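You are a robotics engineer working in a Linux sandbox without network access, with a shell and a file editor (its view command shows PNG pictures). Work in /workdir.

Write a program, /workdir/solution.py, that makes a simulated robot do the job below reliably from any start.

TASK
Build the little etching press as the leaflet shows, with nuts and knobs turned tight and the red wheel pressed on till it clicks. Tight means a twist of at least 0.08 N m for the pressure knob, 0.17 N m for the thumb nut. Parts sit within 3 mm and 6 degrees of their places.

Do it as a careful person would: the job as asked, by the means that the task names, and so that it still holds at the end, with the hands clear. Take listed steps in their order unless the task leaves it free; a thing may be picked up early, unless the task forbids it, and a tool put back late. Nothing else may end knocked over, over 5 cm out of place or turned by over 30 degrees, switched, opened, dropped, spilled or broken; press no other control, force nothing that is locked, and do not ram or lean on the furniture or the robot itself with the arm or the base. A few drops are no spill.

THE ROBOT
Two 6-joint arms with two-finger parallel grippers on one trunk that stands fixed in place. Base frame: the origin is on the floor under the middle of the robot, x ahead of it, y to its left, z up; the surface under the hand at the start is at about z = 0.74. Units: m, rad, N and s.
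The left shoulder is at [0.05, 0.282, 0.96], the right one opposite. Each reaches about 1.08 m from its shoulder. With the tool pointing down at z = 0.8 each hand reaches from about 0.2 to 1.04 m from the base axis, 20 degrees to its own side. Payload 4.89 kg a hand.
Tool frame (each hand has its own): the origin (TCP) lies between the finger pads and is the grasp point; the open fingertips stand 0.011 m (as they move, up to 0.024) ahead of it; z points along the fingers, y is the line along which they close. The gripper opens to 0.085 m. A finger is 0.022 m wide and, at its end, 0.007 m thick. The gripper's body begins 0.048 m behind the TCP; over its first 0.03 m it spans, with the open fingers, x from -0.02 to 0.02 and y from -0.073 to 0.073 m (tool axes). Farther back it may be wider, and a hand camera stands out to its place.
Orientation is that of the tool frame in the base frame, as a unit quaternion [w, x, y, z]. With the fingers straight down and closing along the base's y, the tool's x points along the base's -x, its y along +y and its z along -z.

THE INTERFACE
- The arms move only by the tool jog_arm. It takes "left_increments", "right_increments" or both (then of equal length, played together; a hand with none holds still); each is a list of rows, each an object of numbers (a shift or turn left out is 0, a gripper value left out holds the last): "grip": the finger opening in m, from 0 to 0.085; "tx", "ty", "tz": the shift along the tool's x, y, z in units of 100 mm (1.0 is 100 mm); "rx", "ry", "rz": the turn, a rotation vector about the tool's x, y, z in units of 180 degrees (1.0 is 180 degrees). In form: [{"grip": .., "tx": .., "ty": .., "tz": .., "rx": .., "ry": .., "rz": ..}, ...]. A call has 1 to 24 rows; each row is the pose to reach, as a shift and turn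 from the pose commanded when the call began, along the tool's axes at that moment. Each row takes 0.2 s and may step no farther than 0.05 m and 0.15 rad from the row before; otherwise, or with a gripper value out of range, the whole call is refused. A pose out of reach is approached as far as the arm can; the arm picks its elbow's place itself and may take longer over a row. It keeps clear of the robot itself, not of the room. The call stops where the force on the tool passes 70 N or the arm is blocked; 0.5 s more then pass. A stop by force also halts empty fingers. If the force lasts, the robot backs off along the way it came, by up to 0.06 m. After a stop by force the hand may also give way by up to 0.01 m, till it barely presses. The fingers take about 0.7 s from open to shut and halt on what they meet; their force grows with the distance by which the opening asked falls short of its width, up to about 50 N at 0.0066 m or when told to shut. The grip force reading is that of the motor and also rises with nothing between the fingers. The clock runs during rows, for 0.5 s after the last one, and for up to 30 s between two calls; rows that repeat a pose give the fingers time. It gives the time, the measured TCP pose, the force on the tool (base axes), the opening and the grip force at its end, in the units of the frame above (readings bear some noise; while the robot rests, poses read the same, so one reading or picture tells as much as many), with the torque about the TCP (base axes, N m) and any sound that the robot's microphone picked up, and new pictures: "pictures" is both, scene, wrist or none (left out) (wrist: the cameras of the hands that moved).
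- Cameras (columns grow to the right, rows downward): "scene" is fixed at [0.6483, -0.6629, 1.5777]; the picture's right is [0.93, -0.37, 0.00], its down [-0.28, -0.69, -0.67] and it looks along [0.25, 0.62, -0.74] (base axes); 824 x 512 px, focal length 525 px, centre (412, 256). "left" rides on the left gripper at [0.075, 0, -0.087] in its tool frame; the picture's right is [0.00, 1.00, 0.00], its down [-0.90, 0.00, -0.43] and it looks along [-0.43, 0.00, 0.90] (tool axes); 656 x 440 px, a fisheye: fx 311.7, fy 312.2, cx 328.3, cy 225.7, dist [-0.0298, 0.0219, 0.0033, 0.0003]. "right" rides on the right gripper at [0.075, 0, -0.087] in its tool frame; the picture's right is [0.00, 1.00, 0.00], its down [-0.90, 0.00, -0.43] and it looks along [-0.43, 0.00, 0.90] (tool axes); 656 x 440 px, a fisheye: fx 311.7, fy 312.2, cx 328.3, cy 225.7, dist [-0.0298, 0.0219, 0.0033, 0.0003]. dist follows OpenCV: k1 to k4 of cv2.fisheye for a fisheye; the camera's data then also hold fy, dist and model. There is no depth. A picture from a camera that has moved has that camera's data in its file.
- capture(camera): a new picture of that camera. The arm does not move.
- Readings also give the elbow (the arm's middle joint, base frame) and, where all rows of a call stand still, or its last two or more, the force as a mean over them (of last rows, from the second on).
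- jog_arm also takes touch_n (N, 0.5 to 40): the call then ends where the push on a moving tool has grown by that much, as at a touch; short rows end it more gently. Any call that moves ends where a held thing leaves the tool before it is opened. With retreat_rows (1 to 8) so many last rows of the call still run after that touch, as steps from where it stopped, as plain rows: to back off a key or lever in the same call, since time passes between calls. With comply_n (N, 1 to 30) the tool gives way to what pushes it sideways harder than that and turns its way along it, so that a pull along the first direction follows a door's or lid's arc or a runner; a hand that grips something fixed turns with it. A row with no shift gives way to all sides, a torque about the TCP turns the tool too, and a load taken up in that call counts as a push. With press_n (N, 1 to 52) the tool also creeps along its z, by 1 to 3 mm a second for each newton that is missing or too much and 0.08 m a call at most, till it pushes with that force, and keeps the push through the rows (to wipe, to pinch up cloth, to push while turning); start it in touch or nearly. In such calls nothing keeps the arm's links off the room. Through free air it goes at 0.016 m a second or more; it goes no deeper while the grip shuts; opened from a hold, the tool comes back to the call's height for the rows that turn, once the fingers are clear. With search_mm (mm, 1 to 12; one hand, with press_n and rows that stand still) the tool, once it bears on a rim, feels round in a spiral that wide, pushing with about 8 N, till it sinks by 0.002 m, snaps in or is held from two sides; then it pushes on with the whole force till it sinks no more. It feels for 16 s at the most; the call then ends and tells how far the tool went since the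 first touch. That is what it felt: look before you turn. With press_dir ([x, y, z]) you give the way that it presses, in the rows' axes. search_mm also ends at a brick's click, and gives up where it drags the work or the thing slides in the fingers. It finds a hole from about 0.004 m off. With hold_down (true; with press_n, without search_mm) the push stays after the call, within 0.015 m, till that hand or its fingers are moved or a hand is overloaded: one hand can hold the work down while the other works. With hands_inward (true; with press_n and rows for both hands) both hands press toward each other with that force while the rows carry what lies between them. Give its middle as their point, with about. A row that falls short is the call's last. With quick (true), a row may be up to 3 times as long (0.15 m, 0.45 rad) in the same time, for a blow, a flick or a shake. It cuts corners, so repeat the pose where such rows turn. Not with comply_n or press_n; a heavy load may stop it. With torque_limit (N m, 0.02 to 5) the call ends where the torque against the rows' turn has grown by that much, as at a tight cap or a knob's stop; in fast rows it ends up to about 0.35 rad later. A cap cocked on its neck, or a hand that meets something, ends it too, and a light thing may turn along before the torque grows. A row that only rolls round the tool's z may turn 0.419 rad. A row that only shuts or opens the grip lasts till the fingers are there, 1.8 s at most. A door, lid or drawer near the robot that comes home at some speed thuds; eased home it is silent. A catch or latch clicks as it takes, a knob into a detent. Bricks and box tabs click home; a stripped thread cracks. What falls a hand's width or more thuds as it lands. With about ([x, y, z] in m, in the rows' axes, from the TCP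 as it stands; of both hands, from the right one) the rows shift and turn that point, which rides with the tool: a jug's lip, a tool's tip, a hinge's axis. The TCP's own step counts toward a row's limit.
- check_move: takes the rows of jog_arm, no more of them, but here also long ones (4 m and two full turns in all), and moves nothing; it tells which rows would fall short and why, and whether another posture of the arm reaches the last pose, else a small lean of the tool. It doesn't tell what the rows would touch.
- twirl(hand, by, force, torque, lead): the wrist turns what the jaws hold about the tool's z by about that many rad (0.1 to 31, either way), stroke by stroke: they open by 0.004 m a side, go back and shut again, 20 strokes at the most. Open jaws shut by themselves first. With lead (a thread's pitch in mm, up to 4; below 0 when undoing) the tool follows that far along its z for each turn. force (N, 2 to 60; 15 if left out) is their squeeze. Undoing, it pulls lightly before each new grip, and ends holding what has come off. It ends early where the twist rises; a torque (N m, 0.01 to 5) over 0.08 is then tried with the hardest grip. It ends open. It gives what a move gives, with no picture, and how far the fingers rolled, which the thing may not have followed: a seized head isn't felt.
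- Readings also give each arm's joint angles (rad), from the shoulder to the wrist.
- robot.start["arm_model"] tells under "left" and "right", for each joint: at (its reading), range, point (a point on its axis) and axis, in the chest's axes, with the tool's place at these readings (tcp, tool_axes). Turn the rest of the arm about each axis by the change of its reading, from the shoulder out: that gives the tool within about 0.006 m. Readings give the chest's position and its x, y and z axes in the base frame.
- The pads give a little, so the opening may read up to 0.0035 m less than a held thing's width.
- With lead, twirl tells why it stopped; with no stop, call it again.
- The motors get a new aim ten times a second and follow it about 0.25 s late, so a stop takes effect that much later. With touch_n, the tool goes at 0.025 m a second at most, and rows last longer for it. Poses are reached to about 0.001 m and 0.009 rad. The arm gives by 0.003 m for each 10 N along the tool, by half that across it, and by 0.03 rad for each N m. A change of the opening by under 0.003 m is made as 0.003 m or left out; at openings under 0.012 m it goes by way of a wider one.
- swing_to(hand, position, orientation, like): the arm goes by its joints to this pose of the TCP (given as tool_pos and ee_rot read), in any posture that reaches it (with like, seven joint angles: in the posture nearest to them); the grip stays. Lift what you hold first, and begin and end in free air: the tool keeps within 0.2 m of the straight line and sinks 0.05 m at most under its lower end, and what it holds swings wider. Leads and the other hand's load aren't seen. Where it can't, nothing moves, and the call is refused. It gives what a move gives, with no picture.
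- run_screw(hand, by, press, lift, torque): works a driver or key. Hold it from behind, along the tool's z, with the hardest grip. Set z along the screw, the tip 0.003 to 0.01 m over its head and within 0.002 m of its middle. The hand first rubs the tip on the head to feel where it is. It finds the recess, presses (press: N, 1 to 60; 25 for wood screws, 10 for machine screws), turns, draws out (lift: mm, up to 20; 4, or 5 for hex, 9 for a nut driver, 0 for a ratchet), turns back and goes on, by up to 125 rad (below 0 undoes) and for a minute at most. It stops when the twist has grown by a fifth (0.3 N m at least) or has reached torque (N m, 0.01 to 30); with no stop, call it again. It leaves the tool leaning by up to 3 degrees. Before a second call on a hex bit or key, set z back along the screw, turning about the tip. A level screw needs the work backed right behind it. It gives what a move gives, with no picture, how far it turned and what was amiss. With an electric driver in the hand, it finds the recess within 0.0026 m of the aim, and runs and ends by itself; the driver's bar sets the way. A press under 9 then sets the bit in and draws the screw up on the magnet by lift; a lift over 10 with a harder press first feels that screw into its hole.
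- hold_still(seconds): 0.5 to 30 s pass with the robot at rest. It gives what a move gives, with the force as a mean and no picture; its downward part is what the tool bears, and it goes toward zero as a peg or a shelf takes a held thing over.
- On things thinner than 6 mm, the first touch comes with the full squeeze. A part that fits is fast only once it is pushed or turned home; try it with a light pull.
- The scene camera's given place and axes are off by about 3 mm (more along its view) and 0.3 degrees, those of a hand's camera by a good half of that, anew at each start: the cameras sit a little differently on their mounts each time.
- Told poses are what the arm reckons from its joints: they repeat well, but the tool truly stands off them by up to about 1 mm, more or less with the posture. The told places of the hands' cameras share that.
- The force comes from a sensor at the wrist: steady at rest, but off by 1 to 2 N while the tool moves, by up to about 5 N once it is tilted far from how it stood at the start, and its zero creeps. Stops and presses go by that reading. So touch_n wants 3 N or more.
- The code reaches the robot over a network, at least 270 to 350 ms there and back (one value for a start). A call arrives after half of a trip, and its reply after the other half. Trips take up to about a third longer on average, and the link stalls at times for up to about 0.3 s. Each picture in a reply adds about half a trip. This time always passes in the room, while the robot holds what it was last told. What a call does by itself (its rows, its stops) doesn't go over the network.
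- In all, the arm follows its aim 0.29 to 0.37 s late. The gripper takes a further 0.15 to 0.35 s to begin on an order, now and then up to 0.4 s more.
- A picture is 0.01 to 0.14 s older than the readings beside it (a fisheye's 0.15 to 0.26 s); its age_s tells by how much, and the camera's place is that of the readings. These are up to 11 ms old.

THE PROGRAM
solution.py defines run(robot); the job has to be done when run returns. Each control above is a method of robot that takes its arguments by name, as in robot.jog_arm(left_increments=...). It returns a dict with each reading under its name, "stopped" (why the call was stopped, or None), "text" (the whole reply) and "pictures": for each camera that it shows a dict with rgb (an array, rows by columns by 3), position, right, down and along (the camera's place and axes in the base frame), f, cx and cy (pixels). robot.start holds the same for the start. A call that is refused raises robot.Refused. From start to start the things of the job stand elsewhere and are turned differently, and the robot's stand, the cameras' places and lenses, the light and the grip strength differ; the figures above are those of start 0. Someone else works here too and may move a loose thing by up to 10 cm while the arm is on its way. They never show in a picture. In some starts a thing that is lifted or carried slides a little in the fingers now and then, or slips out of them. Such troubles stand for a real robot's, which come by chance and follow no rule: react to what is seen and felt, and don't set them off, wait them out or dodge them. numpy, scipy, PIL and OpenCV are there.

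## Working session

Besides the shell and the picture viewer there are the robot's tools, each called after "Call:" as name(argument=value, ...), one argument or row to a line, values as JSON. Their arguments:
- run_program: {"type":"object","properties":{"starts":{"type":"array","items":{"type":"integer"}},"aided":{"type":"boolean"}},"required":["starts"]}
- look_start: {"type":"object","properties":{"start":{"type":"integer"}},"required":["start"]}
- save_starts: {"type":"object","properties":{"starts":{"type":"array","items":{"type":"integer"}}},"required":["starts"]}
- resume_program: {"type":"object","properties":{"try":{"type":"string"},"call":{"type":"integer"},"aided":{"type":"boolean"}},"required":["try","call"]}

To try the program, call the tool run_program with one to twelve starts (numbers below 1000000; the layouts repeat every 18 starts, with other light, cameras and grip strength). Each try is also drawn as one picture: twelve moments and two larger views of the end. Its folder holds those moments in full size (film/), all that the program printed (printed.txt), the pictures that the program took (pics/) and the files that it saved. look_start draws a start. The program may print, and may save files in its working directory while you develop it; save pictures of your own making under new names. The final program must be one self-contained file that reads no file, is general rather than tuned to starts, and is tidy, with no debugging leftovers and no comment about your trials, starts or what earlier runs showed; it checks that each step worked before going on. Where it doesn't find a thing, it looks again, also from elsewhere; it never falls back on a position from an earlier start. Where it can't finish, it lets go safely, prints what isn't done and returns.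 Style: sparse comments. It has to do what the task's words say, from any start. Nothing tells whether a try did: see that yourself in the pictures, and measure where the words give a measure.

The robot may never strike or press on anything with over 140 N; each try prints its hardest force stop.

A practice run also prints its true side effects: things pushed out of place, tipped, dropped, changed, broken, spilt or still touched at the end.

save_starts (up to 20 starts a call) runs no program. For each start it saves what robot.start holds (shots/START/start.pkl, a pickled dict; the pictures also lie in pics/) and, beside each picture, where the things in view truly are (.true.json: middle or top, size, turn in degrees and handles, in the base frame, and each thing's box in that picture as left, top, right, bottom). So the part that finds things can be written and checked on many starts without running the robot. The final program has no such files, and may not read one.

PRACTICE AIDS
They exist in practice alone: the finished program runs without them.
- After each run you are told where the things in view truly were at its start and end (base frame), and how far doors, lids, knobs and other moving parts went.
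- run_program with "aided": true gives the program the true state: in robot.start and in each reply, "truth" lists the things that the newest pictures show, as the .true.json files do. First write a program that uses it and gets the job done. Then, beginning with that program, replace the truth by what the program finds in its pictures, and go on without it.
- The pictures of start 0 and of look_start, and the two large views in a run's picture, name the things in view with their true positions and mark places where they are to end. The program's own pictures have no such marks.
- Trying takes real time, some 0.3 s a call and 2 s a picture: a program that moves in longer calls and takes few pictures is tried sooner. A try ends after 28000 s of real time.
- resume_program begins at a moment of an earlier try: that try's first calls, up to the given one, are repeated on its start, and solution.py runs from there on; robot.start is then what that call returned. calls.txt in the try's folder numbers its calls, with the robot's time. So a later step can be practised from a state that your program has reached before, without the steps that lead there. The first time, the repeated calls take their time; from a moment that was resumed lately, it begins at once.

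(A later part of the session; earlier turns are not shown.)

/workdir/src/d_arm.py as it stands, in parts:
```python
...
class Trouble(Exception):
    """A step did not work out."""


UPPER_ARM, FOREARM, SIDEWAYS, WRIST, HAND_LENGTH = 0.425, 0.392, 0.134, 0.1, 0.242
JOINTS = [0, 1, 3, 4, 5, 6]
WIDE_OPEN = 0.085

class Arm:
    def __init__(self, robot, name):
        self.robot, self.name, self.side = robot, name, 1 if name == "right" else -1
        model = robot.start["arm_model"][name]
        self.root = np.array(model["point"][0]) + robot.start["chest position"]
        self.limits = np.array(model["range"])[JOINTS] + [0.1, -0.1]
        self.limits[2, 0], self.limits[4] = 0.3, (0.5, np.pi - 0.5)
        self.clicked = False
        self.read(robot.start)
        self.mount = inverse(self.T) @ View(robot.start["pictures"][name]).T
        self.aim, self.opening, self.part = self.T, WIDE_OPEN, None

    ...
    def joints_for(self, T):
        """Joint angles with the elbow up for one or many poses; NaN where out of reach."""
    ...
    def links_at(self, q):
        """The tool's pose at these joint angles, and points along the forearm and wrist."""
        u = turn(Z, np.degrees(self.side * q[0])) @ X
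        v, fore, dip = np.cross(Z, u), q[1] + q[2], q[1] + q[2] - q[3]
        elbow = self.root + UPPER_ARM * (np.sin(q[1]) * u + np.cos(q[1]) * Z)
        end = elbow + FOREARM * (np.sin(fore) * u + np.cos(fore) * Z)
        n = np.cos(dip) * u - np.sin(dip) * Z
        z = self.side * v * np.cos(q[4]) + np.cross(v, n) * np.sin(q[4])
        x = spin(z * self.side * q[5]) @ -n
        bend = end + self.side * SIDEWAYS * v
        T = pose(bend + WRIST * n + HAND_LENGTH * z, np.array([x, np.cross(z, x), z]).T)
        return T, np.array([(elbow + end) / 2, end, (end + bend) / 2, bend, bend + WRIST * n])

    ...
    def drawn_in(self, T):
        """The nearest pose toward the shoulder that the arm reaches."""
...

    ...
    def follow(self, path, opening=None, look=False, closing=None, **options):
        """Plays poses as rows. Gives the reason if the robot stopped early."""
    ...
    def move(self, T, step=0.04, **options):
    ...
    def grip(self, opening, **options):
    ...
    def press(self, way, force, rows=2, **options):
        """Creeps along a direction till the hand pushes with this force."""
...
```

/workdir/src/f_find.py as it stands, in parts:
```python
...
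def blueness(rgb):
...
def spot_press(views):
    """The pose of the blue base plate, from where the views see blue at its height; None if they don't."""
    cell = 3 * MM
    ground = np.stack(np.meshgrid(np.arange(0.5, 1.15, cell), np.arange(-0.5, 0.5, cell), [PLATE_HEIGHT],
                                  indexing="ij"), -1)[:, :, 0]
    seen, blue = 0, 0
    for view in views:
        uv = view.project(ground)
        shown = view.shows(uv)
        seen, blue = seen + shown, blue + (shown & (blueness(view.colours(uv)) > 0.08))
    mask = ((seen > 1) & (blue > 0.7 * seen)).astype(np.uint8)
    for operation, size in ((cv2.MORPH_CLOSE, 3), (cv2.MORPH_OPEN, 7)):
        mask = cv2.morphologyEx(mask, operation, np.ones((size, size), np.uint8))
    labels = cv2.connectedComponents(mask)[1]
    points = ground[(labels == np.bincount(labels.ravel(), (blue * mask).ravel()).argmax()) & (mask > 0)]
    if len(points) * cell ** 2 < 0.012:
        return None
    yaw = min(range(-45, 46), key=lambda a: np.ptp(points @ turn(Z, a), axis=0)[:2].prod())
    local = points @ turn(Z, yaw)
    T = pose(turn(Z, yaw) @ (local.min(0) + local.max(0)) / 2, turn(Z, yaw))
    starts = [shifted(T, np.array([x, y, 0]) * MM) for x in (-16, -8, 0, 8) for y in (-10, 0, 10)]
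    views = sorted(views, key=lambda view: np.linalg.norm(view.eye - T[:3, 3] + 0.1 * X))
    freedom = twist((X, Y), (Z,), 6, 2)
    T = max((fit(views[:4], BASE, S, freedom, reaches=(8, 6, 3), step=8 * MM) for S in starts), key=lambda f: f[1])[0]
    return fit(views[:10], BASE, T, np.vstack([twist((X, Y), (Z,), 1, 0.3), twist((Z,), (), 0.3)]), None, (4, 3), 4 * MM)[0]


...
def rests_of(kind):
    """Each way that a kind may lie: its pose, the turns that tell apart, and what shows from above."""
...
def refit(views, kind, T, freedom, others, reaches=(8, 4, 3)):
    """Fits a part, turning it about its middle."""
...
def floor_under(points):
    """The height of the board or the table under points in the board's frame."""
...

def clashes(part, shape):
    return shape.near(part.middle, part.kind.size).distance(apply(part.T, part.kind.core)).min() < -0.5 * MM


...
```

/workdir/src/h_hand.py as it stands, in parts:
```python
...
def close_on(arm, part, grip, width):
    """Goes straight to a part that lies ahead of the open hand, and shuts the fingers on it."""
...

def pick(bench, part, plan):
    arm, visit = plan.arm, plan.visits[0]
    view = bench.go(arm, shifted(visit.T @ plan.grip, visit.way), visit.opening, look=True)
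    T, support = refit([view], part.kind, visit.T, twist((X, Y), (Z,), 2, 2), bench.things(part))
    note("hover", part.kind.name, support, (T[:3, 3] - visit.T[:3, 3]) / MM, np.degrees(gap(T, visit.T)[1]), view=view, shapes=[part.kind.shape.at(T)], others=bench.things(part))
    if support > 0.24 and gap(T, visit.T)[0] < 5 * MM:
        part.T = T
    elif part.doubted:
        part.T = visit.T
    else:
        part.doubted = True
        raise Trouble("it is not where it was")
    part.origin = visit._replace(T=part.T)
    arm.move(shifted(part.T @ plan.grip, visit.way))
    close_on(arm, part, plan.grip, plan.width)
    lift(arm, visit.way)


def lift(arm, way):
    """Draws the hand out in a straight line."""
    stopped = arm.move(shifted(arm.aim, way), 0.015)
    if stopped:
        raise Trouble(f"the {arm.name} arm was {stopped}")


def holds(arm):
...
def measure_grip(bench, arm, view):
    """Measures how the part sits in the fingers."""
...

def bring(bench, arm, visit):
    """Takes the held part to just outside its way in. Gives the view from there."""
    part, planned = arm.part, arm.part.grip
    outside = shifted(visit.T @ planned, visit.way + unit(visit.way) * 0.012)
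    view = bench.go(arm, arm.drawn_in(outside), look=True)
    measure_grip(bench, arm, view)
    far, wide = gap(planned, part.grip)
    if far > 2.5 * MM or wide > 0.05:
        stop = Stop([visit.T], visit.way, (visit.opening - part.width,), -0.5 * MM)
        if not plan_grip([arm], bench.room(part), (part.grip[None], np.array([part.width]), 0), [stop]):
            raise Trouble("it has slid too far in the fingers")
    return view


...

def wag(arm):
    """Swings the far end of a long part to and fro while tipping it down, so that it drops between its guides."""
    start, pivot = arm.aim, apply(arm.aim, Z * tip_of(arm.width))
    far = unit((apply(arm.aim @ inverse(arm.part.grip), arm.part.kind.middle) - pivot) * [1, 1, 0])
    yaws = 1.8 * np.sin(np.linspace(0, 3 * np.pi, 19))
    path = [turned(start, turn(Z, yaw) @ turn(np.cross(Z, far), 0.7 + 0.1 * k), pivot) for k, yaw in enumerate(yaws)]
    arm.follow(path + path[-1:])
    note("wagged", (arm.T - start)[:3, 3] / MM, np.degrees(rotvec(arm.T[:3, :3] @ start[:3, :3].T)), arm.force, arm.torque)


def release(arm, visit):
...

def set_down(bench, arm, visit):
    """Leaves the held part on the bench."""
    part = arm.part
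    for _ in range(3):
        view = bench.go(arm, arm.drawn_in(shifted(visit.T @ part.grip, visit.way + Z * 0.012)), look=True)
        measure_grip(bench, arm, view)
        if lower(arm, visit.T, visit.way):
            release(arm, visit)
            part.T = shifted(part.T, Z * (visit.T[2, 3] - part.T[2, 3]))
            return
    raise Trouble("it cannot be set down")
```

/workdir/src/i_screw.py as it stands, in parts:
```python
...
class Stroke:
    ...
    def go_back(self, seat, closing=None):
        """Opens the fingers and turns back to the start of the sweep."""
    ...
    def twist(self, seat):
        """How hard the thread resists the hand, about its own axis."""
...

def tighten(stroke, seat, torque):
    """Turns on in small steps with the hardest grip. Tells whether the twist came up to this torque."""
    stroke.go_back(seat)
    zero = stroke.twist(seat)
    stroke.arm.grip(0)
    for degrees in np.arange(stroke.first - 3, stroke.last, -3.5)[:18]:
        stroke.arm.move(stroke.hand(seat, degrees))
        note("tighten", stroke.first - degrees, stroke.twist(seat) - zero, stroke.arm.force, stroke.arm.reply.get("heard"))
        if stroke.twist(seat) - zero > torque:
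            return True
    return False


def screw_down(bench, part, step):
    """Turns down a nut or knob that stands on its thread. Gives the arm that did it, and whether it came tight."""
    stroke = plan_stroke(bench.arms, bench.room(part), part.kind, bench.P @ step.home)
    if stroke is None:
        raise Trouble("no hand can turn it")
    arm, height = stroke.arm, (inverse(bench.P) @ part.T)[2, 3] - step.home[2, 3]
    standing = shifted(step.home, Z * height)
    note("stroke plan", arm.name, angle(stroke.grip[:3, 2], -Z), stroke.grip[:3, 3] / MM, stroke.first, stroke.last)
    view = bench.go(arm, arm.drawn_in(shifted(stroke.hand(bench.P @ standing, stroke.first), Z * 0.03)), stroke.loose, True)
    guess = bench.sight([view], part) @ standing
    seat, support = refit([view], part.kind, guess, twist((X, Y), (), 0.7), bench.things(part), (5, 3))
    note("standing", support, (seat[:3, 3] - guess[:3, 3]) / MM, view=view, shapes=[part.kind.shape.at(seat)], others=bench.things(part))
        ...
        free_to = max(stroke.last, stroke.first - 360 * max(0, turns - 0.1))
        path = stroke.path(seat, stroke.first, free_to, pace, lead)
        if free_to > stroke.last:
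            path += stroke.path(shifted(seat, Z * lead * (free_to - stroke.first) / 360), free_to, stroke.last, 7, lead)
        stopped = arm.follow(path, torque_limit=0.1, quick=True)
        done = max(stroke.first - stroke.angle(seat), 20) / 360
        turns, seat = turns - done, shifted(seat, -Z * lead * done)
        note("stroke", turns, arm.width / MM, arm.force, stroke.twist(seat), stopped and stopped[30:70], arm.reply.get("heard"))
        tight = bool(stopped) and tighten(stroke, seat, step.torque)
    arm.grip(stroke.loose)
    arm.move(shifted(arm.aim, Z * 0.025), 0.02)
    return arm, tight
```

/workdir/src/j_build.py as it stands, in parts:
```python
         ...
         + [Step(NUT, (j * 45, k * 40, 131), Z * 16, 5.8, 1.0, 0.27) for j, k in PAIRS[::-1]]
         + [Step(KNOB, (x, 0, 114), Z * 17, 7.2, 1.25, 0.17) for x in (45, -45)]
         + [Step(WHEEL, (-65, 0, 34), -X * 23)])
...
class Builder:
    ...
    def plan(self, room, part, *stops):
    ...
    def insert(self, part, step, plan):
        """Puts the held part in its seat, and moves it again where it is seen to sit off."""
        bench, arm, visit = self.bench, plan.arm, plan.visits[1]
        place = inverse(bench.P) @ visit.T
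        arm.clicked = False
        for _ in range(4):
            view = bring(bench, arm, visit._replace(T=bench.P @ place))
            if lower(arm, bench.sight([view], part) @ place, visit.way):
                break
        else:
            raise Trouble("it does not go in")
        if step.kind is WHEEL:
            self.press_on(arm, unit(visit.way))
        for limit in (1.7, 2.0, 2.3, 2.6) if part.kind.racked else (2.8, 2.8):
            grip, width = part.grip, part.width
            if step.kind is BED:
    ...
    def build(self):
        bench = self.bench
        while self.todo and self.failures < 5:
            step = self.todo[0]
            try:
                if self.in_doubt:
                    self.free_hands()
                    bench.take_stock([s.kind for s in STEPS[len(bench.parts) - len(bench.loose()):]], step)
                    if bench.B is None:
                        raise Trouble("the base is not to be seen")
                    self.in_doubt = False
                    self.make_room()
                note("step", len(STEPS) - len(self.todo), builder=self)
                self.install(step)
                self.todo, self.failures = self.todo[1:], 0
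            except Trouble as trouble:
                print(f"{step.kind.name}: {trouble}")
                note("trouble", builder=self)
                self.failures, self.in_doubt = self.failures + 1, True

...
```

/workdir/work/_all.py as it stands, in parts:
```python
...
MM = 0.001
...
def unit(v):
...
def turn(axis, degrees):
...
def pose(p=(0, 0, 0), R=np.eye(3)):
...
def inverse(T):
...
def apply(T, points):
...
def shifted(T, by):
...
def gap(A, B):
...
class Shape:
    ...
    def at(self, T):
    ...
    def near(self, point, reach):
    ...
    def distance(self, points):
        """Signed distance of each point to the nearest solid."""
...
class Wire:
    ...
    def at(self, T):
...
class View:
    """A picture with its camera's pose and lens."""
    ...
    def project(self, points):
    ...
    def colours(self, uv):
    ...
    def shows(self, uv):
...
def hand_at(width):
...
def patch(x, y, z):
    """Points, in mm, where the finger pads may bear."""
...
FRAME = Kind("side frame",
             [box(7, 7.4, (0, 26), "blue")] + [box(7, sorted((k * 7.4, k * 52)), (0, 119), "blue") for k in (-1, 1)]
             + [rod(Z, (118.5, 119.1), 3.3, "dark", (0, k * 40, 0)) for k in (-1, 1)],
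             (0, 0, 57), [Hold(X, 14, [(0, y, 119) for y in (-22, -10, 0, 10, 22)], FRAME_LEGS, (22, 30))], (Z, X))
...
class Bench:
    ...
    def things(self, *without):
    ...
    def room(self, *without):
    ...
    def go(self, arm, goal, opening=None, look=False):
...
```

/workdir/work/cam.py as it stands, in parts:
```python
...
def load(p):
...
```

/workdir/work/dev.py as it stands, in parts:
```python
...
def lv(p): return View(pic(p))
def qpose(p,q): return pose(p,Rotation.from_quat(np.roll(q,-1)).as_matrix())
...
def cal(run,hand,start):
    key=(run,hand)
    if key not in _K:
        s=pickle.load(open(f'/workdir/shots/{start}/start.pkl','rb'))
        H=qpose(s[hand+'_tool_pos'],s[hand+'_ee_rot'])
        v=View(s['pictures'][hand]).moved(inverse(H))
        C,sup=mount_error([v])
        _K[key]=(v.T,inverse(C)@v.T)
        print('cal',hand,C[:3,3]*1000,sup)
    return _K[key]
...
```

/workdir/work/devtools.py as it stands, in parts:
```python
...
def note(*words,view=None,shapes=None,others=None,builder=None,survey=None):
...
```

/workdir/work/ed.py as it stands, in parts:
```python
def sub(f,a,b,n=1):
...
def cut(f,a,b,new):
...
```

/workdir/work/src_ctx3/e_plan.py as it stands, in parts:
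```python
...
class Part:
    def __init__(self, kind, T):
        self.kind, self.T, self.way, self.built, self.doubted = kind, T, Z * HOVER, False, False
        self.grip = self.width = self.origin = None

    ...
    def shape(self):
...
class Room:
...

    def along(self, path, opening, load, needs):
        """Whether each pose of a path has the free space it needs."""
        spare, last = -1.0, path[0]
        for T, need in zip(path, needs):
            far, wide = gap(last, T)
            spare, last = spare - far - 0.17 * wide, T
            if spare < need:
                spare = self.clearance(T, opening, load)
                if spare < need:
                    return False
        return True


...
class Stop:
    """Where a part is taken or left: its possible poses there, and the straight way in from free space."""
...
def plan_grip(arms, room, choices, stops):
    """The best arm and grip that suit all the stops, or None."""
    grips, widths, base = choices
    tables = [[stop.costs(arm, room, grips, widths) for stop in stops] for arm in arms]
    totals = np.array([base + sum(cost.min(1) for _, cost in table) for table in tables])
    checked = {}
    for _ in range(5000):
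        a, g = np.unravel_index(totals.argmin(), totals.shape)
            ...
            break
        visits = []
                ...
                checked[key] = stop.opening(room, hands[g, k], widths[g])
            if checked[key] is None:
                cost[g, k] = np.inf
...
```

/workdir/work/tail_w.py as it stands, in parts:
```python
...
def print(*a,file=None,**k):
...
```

View /tmp/m.png

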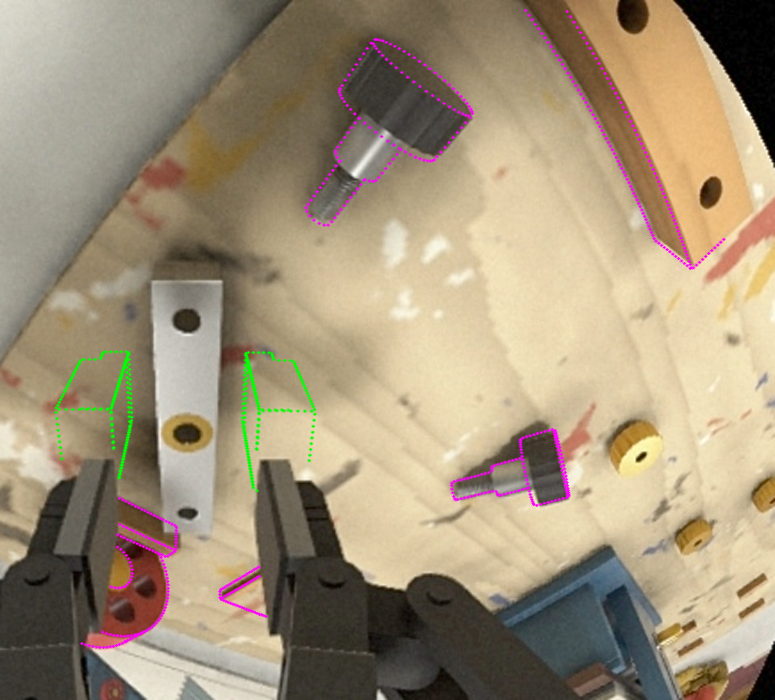

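```bash
cd /workdir/work; grep "found bridge" ../runs/024_start44/log.txt; cp -r ../src src_ctx5a; python3 - <<'E'
from ed import *
# colour
sub('src/f_find.py','''        shown = view.shows(uv)
        seen, blue = seen + shown, blue + (shown & (blueness(view.colours(uv)) > 0.08))
''','''        shown, shade = view.shows(uv), blueness(view.colours(uv))
        seen, blue = seen + shown, blue + (shown & (shade > np.median(shade[shown]) + 0.18))
''')
# other rests
sub('src/f_find.py','''def clashes(part, shape):
''','''def best_rest(view, part, others, B):
    """Of all the ways in which a part can lie on its spot, the one that a close view bears out best."""
    middle = apply(inverse(B), part.middle[None])
    ground = middle[0] * [1, 1, 0] + Z * floor_under(middle)[0]
    poses = [B @ pose(ground, turn(Z, yaw)) @ T for T, yaws, *_ in rests_of(part.kind)
             for yaw in np.arange(0, yaws[-1] + 1, 15 if part.kind.size < 0.06 else 6)]
    return max((refit([view], part.kind, T, twist((X, Y), (Z,), 3, 6), others, (12, 6, 3)) for T in poses),
               key=lambda f: f[1])


def clashes(part, shape):
''')
sub('src/d_arm.py','''    """A step did not work out."""
''','''    """A step did not work out."""


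class Mistaken(Trouble):
    """A part was found to lie otherwise than planned for."""
''')
cut('src/h_hand.py','def pick(','def lift(','''def pick(bench, part, plan):
    arm, visit, others = plan.arm, plan.visits[0], bench.things(part).near(part.middle, 0.25)
    view = bench.go(arm, shifted(visit.T @ plan.grip, visit.way), visit.opening, look=True)
    T, support = refit([view], part.kind, visit.T, twist((X, Y), (Z,), 2, 2), others)
    note("hover", part.kind.name, support, (T[:3, 3] - visit.T[:3, 3]) / MM, np.degrees(gap(T, visit.T)[1]), view=view, shapes=[part.kind.shape.at(T)], others=bench.things(part))
    if support < 0.5 and len(part.kind.ups) > 1 and part.kind is not FRAME:
        other, better = best_rest(view, part, others, bench.B)
        note("rests", better)
        if better > max(support + 0.1, 0.33):
            part.T = other
            raise Mistaken("it lies otherwise than it seemed")
    if support > 0.24 and gap(T, visit.T)[0] < 5 * MM:
        part.T = T
    elif part.doubted:
        part.T = visit.T
    else:
        part.doubted = True
        raise Trouble("it is not where it was")
    part.origin, part.planned = visit._replace(T=part.T), plan.grip
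    arm.move(shifted(part.T @ plan.grip, visit.way))
    close_on(arm, part, plan.grip, plan.width)
    lift(arm, visit.way)


''')
sub('src/e_plan.py','self.grip = self.width = self.origin = None','self.grip = self.planned = self.width = self.origin = None')
cut('src/h_hand.py','def bring(','def wag(','''def still_suits(bench, arm, visit):
    """Whether the hand can leave its part there with the grip that it now has."""
    part = arm.part
    far, wide = gap(part.planned, part.grip)
    stop = Stop([visit.T], visit.way, (visit.opening - part.width,), -0.5 * MM)
    return far < 2.5 * MM and wide < 0.05 or bool(
        plan_grip([arm], bench.room(part), (part.grip[None], np.array([part.width]), 0), [stop]))


def bring(bench, arm, visit):
    """Takes the held part to just outside its way in, and measures the grip. Gives the view from there."""
    outside = shifted(visit.T @ arm.part.grip, visit.way + unit(visit.way) * 0.012)
    view = bench.go(arm, arm.drawn_in(outside), look=True)
    measure_grip(bench, arm, view)
    return view


def lower(arm, seat, way, slack=2.2 * MM):
    """Brings the held part home along its way, feeling round where it catches. Tells whether it got there."""
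    hand, out = seat @ arm.part.grip, unit(way)
    arm.move(shifted(hand, way))
    left, searches = np.linalg.norm(way), [3, 4]
    for _ in range(9):
        ahead = (arm.aim[:3, 3] - hand[:3, 3]) @ out
        stopped = arm.move(shifted(arm.aim, -out * (ahead + 0.004)), 0.01, touch_n=12 if arm.part.kind.size > 0.05 else 8)
        before, left = left, (arm.T[:3, 3] - hand[:3, 3]) @ out
        note("lowered", stopped and stopped[30:70], (arm.T[:3, 3] - hand[:3, 3]) / MM, arm.force, arm.torque)
        if not holds(arm):
            raise Trouble("it slipped out of the fingers")
        if left < slack:
            return True
        if "blocked" in (stopped or ""):
            break
        if before - left < 1.5 * MM:
            if not searches:
                break
            arm.press(-out, 10, search_mm=searches.pop(0))
            note("searched", (arm.T[:3, 3] - hand[:3, 3]) / MM, arm.force, arm.reply["stopped"])
    lift(arm, way - out * left)
    return False


''')
cut('src/h_hand.py','def set_down(',None,'''def set_down(bench, arm, visit):
    """Leaves the held part on the bench."""
    part = arm.part
    for slack in (2.2, 5, 12):
        part.grip = part.planned
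        bring(bench, arm, visit)
        if not still_suits(bench, arm, visit):
            part.grip = part.planned
        if lower(arm, visit.T, visit.way, slack * MM):
            release(arm, visit)
            part.T = shifted(part.T, Z * (visit.T[2, 3] - part.T[2, 3]))
            return
    raise Trouble("it cannot be set down")
''')
sub('src/j_build.py','''            view = bring(bench, arm, visit._replace(T=bench.P @ place))
''','''            visit = visit._replace(T=bench.P @ place)
            view = bring(bench, arm, visit)
            if not still_suits(bench, arm, visit):
                raise Trouble("it has slid too far in the fingers")
''')
sub('src/j_build.py','self.failures, self.in_doubt = self.failures + 1, True','self.failures, self.in_doubt = self.failures + 1, not isinstance(trouble, Mistaken)')
# arm links
sub('src/e_plan.py','''    def along(self, path''','''    def admits(self, arm, T):
        """Whether the forearm and wrist keep clear with the hand at this pose."""
        return self.shape.distance(arm.links_at(arm.joints_for(T))[1]).min() > 0.1

    def along(self, path''')
sub('src/e_plan.py','if checked[key] is None:','if checked[key] is None or not room.admits(arms[a], hands[g, k]):')
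sub('src/d_arm.py','(end + bend) / 2, bend, bend + WRIST * n])','(end + bend) / 2, bend])')
# tightening
cut('src/i_screw.py','def tighten(','def screw_down','''def tighten(stroke, seat, torque):
    """Turns on in small steps with the hardest grip. Gives the turns made, and whether the twist came up to this torque.

    A twist counts only by as much as it drops when the fingers let go."""
    arm = stroke.arm
    stroke.go_back(seat)
    zero, tight = stroke.twist(seat), False
    for degrees in np.arange(stroke.first - 3, stroke.last, -3.5)[:18]:
        if arm.opening:
            arm.grip(0)
        arm.follow([stroke.hand(seat, degrees)] * 2)
        loaded = stroke.twist(seat)
        note("tighten", stroke.first - degrees, loaded - zero, arm.force, arm.reply.get("heard"))
        if loaded - zero > torque:
            arm.grip(stroke.loose)
            zero = stroke.twist(seat)
            note("let go", loaded - zero, arm.force)
            tight = loaded - zero > 0.9 * torque
            if tight:
                break
    return (stroke.first - degrees) / 360, tight


''')
sub('src/i_screw.py','''        tight = bool(stopped) and tighten(stroke, seat, step.torque)
''','''        if stopped and turns < 0.6:
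            done, tight = tighten(stroke, seat, step.torque)
            turns -= done
''')
sub('src/j_build.py','7.2, 1.25, 0.17)','7.2, 1.25, 0.19)')
E
cat > t_sp.py <<'E'
from dev import *
for r in sys.argv[1:]:
    fs=sorted(glob.glob(f'/workdir/runs/{r}/pics/*.png')); fs=[f for f in fs if '/000_' not in f][:18]
    vs=[lv(f) for f in fs]
    for v,f in zip(vs,fs):
        s=pickle.load(open('/workdir/shots/0/start.pkl','rb')); h='left'
        M=inverse(qpose(s[h+'_tool_pos'],s[h+'_ee_rot']))@View(s['pictures'][h]).T
        v.tool=v.T@inverse(M); v.hand=hand_at(0.085)[0].at(v.tool)
    P=spot_press(vs)
    pts=apply(P if P is not None else pose((0.845,0.06,0.761)),patch((-20,20),(-70,70),0)*MM)
    ground=np.stack(np.meshgrid(np.arange(0.5,1.15,.006),np.arange(-0.5,0.5,.006),[0.761],indexing='ij'),-1)[:,:,0]
    out=[]
    for v in vs:
        uv=v.project(ground); sh=blueness(v.colours(uv))[v.shows(uv)]; m=np.median(sh); uv=v.project(pts); ok=v.shows(uv)
        if ok.sum()>300: out.append((np.percentile(blueness(v.colours(uv))[ok],25)-m,np.percentile(sh,80)-m))
    out=np.array(out); print(r,None if P is None else P[:3,3]*1e3,'base min/med %.2f %.2f'%(out[:,0].min(),np.median(out[:,0])),'bg max %.2f'%out[:,1].max())
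E
export OMP_NUM_THREADS=1 OPENBLAS_NUM_THREADS=1; python3 t_sp.py 024_start{36,37,38,39,40,41,42,43,44,45}
```

```text
[20 53s] found bridge bar 0.45 0.62 [  13.53 -343.73   -5.82] 0.00
[20 53s] found bridge bar 0.45 0.60 [-126.8  -111.06   -6.17] 0.00
[194 597s] found bridge bar 0.45 0.65 [   8.61 -314.15   -5.94] 0.00
024_start36 [848.01  57.05 759.88] base min/med 0.22 0.28 bg max 0.13
024_start37 [842.88 -44.08 760.96] base min/med 0.18 0.28 bg max 0.11
024_start38 [843.66  60.74 763.93] base min/med 0.21 0.30 bg max 0.09
024_start39 [844.9  109.53 761.45] base min/med 0.22 0.31 bg max 0.14
024_start40 [844.36  60.33 761.78] base min/med 0.19 0.30 bg max 0.08
024_start41 [842.74 -40.83 760.48] base min/med 0.18 0.29 bg max 0.12
024_start42 [846.26 110.42 760.89] base min/med 0.21 0.30 bg max 0.17
024_start43 [841.61  57.84 760.01] base min/med 0.22 0.29 bg max 0.09
024_start44 [844.42 108.27 760.52] base min/med 0.19 0.29 bg max 0.13
024_start45 [843.87 109.41 762.75] base min/med 0.19 0.30 bg max 0.15
```

```bash
cd /workdir/work; export OMP_NUM_THREADS=1 OPENBLAS_NUM_THREADS=1; cp -n cache/* /tmp/; ls cache | tr '\n' ' '; tail -8 t_pl.py; python3 -c "import dev"; L=$(ls cache | grep ^F | sed 's/F//;s/.pkl//' | sort -n | tr '\n' ' '); set -- $L; A="$1 $2 $3 $4 $5 $6 $7 $8 $9"; shift 9; B="$*"; (timeout 550 python3 t_pl.py $A > /tmp/a.txt 2>&1 & sleep 3; timeout 550 python3 t_pl.py $B > /tmp/b.txt 2>&1; wait); cat /tmp/a.txt /tmp/b.txt | cut -c1-220
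```

```text
F0.pkl F1.pkl F10.pkl F11.pkl F13.pkl F2.pkl F21.pkl F22.pkl F23.pkl F25.pkl F26.pkl F27.pkl F28.pkl F3.pkl F30.pkl F31.pkl F32.pkl F34.pkl F35.pkl F4.pkl F5.pkl F6.pkl F7.pkl F8.pkl F9.pkl P0.pkl P1.pkl P10.pkl P11.pkl P13.pkl P2.pkl P21.pkl P22.pkl P23.pkl P25.pkl P26.pkl P27.pkl P28.pkl P3.pkl P30.pkl P31.pkl P32.pkl P34.pkl P35.pkl P4.pkl P5.pkl P6.pkl P7.pkl P8.pkl P9.pkl         except Trouble as e:
            part=b.loose(st.kind)[0]; line.append(f'FAIL {st.kind.name} u{angle(part.T[:3,2],Z):.0f} {apply(inverse(b.P),part.middle)*1e3}: {e} ({time.time()-t:.0f}s)')
        part.T=b.P@st.home; part.built=True
        if st.pitch and os.environ.get('STROKE'):
            s=plan_stroke(b.arms,b.room(part),st.kind,part.T)
            line.append(f'stroke {st.home[:2,3]*1e3} '+('NONE' if s is None else f'{s.arm.name} lean {angle(s.grip[:3,2],-Z):.0f} {s.grip[:3,3]*1e3} sweep {s.first-s.last}'))
        flush(t); B.todo=B.todo[1:]
    print(i,b.P[1,3].round(2),f'{time.time()-t0:.0f}s',*['\n    '+l for l in line],flush=True)
0 0.06 34s
1 -0.04 25s
2 0.06 32s
3 0.11 51s 
    aside drive roller 2.1 right [22. 22.] [-150.  130.    4.] 0.1 (14s) 
    plan drive roller 1.3 left [0 0] [ 0.  0. 16.] [48 39] (14s) 
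    aside bearing block 5.0 left [45. 45.] [-160.   80.  -12.] 0.1 (3s) 
    aside red wheel 1.4 right [8. 8.] [ -80. -220.   15.] 0.1 (15s) 
    plan red wheel 6.8 right [15 47] [-8.  0. -8.] [70 61] (15s)
4 0.06 37s 
    aside red wheel 1.3 right [0. 0.] [ -80. -220.   15.] 0.2 (16s) 
    plan red wheel 6.9 right [15 47] [-8.  0. -8.] [70 61] (16s)
5 -0.04 29s
6 0.11 39s 
    aside drive roller 1.2 right [15. 15.] [-160. -130.    4.] 0.1 (7s)
Traceback (most recent call last):
  File "/workdir/work/t_pl.py", line 39, in <module>
    part,plan=B.choose(st); fake_pick(b,part,plan); fake_down(b,plan.arm,plan.visits[1])
              ~~~~~~~~^^^^
  File "/workdir/work/_all.py", line 1631, in choose
    raise Trouble("it is not to be seen")
_all.Trouble: it is not to be seen

During handling of the above exception, another exception occurred:

Traceback (most recent call last):
  File "/workdir/work/t_pl.py", line 41, in <module>
    part=b.loose(st.kind)[0]; line.append(f'FAIL {st.kind.name} u{angle(part.T[:3,2],Z):.0f} {apply(inverse(b.P),part.middle)*1e3}: {e} ({time.time()-t:.0f}s)')
         ~~~~~~~~~~~~~~~~^^^
IndexError: list index out of range
9 0.11 42s 
    aside drive roller 1.2 right [15. 15.] [-160.  100.    4.] 0.1 (12s) 
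    aside bearing block 5.0 left [45. 45.] [-160.   30.  -12.] 0.1 (4s)
Traceback (most recent call last):
  File "/workdir/work/t_pl.py", line 39, in <module>
    part,plan=B.choose(st); fake_pick(b,part,plan); fake_down(b,plan.arm,plan.visits[1])
              ~~~~~~~~^^^^
  File "/workdir/work/_all.py", line 1631, in choose
    raise Trouble("it is not to be seen")
_all.Trouble: it is not to be seen

During handling of the above exception, another exception occurred:

Traceback (most recent call last):
  File "/workdir/work/t_pl.py", line 41, in <module>
    part=b.loose(st.kind)[0]; line.append(f'FAIL {st.kind.name} u{angle(part.T[:3,2],Z):.0f} {apply(inverse(b.P),part.middle)*1e3}: {e} ({time.time()-t:.0f}s)')
         ~~~~~~~~~~~~~~~~^^^
IndexError: list index out of range
```

```bash
cd /workdir/work; export OMP_NUM_THREADS=1 OPENBLAS_NUM_THREADS=1; grep -h "plan red\|aside" ../runs/024_start*/log.txt | sed 's/np.float64//g' | cut -c1-120; (timeout 550 python3 t_pl.py 21 22 25 26 27 28 > /tmp/a.txt 2>&1 & sleep 3; timeout 550 python3 t_pl.py 11 30 31 32 34 35 > /tmp/b.txt 2>&1; wait); cat /tmp/a.txt /tmp/b.txt | cut -c1-220
```

```text
[530 1586s] plan red wheel 2.89 right [30, 30] [-9.9   0.    5.15] [70, 61]
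[544 1752s] plan red wheel 2.89 right [30, 30] [-9.9   0.    5.15] [70, 61]
[50 178s] aside drive roller 2.06 right [(21.9999105179042), (21.9999105179042)] [-150.  130.    4.] 0.00
[138 445s] aside bearing block 5.04 left [(45.00000000006962), (44.99991051764621)] [-160.   80.  -12.] 0.00
[498 1574s] plan red wheel 2.90 right [30, 30] [-9.9   0.    5.15] [70, 61]
[465 1472s] plan red wheel 2.89 right [30, 30] [-9.9   0.    5.15] [70, 61]
[464 1453s] plan red wheel 2.89 right [30, 30] [-9.9   0.    5.15] [70, 61]
[46 171s] aside drive roller 1.20 right [(14.999910518111443), (14.999910518111443)] [-160. -130.    4.] 0.00
[486 1501s] plan red wheel 2.90 right [30, 30] [-9.9   0.    5.15] [70, 61]
[567 1901s] plan red wheel 2.89 right [30, 30] [-9.9   0.    5.15] [70, 61]
[44 154s] aside drive roller 1.18 right [(14.999910518111443), (14.999910518111443)] [-160.   60.    4.] 0.00
[132 418s] aside bearing block 3.61 right [(14.999910518111443), (14.999910518111443)] [-160.   70.  -12.] 0.00
[488 1554s] plan red wheel 2.90 right [30, 30] [-9.9   0.    5.15] [70, 61]
[53 193s] aside drive roller 1.18 right [(14.999910518111443), (14.999910518111443)] [-160.  100.    4.] 0.00
[141 462s] aside bearing block 5.03 left [(45.00000000006962), (44.99991051764621)] [-160.   30.  -12.] 0.00
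[167 545s] aside bearing block 3.39 left [(30.000071586590348), (60.00000000000615)] [-154.     40.39    1.  ] 90.00
21 0.11 47s 
    aside drive roller 2.0 right [22. 22.] [-150.  130.    4.] 0.0 (16s) 
    plan drive roller 1.3 left [0 0] [ 0.  0. 19.] [48 39] (16s) 
    aside bearing block 5.0 left [45. 45.] [-160.   80.  -12.] 0.0 (3s)
22 0.06 29s
25 0.06 33s
26 0.11 58s 
    aside drive roller 1.2 right [15. 15.] [-160.   60.    4.] 0.0 (12s) 
    plan drive roller 1.1 left [0 0] [ 0.  0. 19.] [48 39] (12s) 
    aside bearing block 3.6 right [15. 15.] [-160.   70.  -12.] 0.0 (7s)
27 0.11 41s 
    aside drive roller 1.2 right [15. 15.] [-160.  100.    4.] 0.0 (13s) 
    plan drive roller 1.0 left [0 0] [ 0.  0. 19.] [48 39] (13s) 
    aside bearing block 5.0 left [45. 45.] [-160.   30.  -12.] 0.0 (5s)
28 0.01 27s
11 -0.04 63s 
    aside bearing block 5.1 right [45. 45.] [-160.   20.  -12.] 0.1 (4s)
30 -0.04 42s
31 0.11 53s 
    aside drive roller 1.2 right [15. 15.] [-160.  110.    4.] 0.0 (17s) 
    plan drive roller 1.2 left [0 0] [ 0.  0. 19.] [48 39] (17s)
32 0.11 44s 
    aside drive roller 1.2 right [15. 15.] [-160.   90.    4.] 0.0 (12s) 
    plan drive roller 1.1 left [0 0] [ 0.  0. 19.] [48 39] (12s)
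34 -0.04 27s
35 0.01 28s
```

```bash
cd /workdir; ls; ls src work; wc -l src/*.py; cat work/build.py; cat work/tail_full.py
```

```text
pics
runs
shots
solution.py
src
start0
work
src:
a_geom.py
b_view.py
c_parts.py
d_arm.py
e_plan.py
f_find.py
g_bench.py
h_hand.py
i_screw.py
j_build.py

work:
_all.py
build.py
cache
cam.py
dev.py
devtools.py
ed.py
kin.py
lg.sh
lib0.py
m.png
m0.png
m1.png
m2.png
mkseed.py
mo.py
mont.py
seed.pkl
src_ctx3
src_ctx5a
t_alt.py
t_arm.py
t_cal.py
t_cast.py
t_col.py
t_d2.py
t_d3.py
t_d4.py
t_dbg.py
t_dims.py
t_f.py
t_g.py
t_h.py
t_m.py
t_nut.py
t_p2.py
t_pl.py
t_plan.py
t_press.py
t_rol.py
t_roll.py
t_roll2.py
t_s.py
t_sp.py
t_stats.py
t_stroke.py
t_sv.py
t_vol.py
t_w.py
t_wh.py
t_x.py
t_z.py
tail_a.py
tail_b.py
tail_c.py
tail_d.py
tail_e.py
tail_f.py
tail_full.py
tail_g.py
tail_h.py
tail_part.py
tail_survey.py
tail_w.py
  213 src/a_geom.py
  146 src/b_view.py
  149 src/c_parts.py
  139 src/d_arm.py
  194 src/e_plan.py
  270 src/f_find.py
  146 src/g_bench.py
  147 src/h_hand.py
  125 src/i_screw.py
  269 src/j_build.py
 1798 total
"""python3 build.py [tail.py [state.pkl]] -> solution.py"""
import sys, glob, base64, zlib
src=''.join(open(f).read() for f in sorted(glob.glob('/workdir/src/[a-y]_*.py')))
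if len(sys.argv)>1:
    blob=base64.b64encode(zlib.compress(open(sys.argv[2],'rb').read())).decode() if len(sys.argv)>2 else ''
    src+='\n\nSTATE=%r\n'%blob+open('/workdir/work/devtools.py').read()+'\n'+open(sys.argv[1]).read()
compile(src,'solution.py','exec')
open('/workdir/solution.py','w').write(src)
print(len(src.splitlines()),'lines')
_run=run
_print=print
def print(*a,file=None,**k):
    _print(*a,**dict(k,flush=True),file=LOG)
    if file is None: _print(f'[{SPY[0].n}]',*a)
def run(robot):
    import traceback
    SPY[0]=Spy(robot)
    if STATE:
        B=restore(robot); globals()['Builder']=lambda bench: B; globals()['Bench']=lambda robot: None
    try: _run(SPY[0])
    except Exception: print('CRASH',traceback.format_exc()[-900:])
    print('cpu',round(time.process_time()),'time',SPY[0].t)
```

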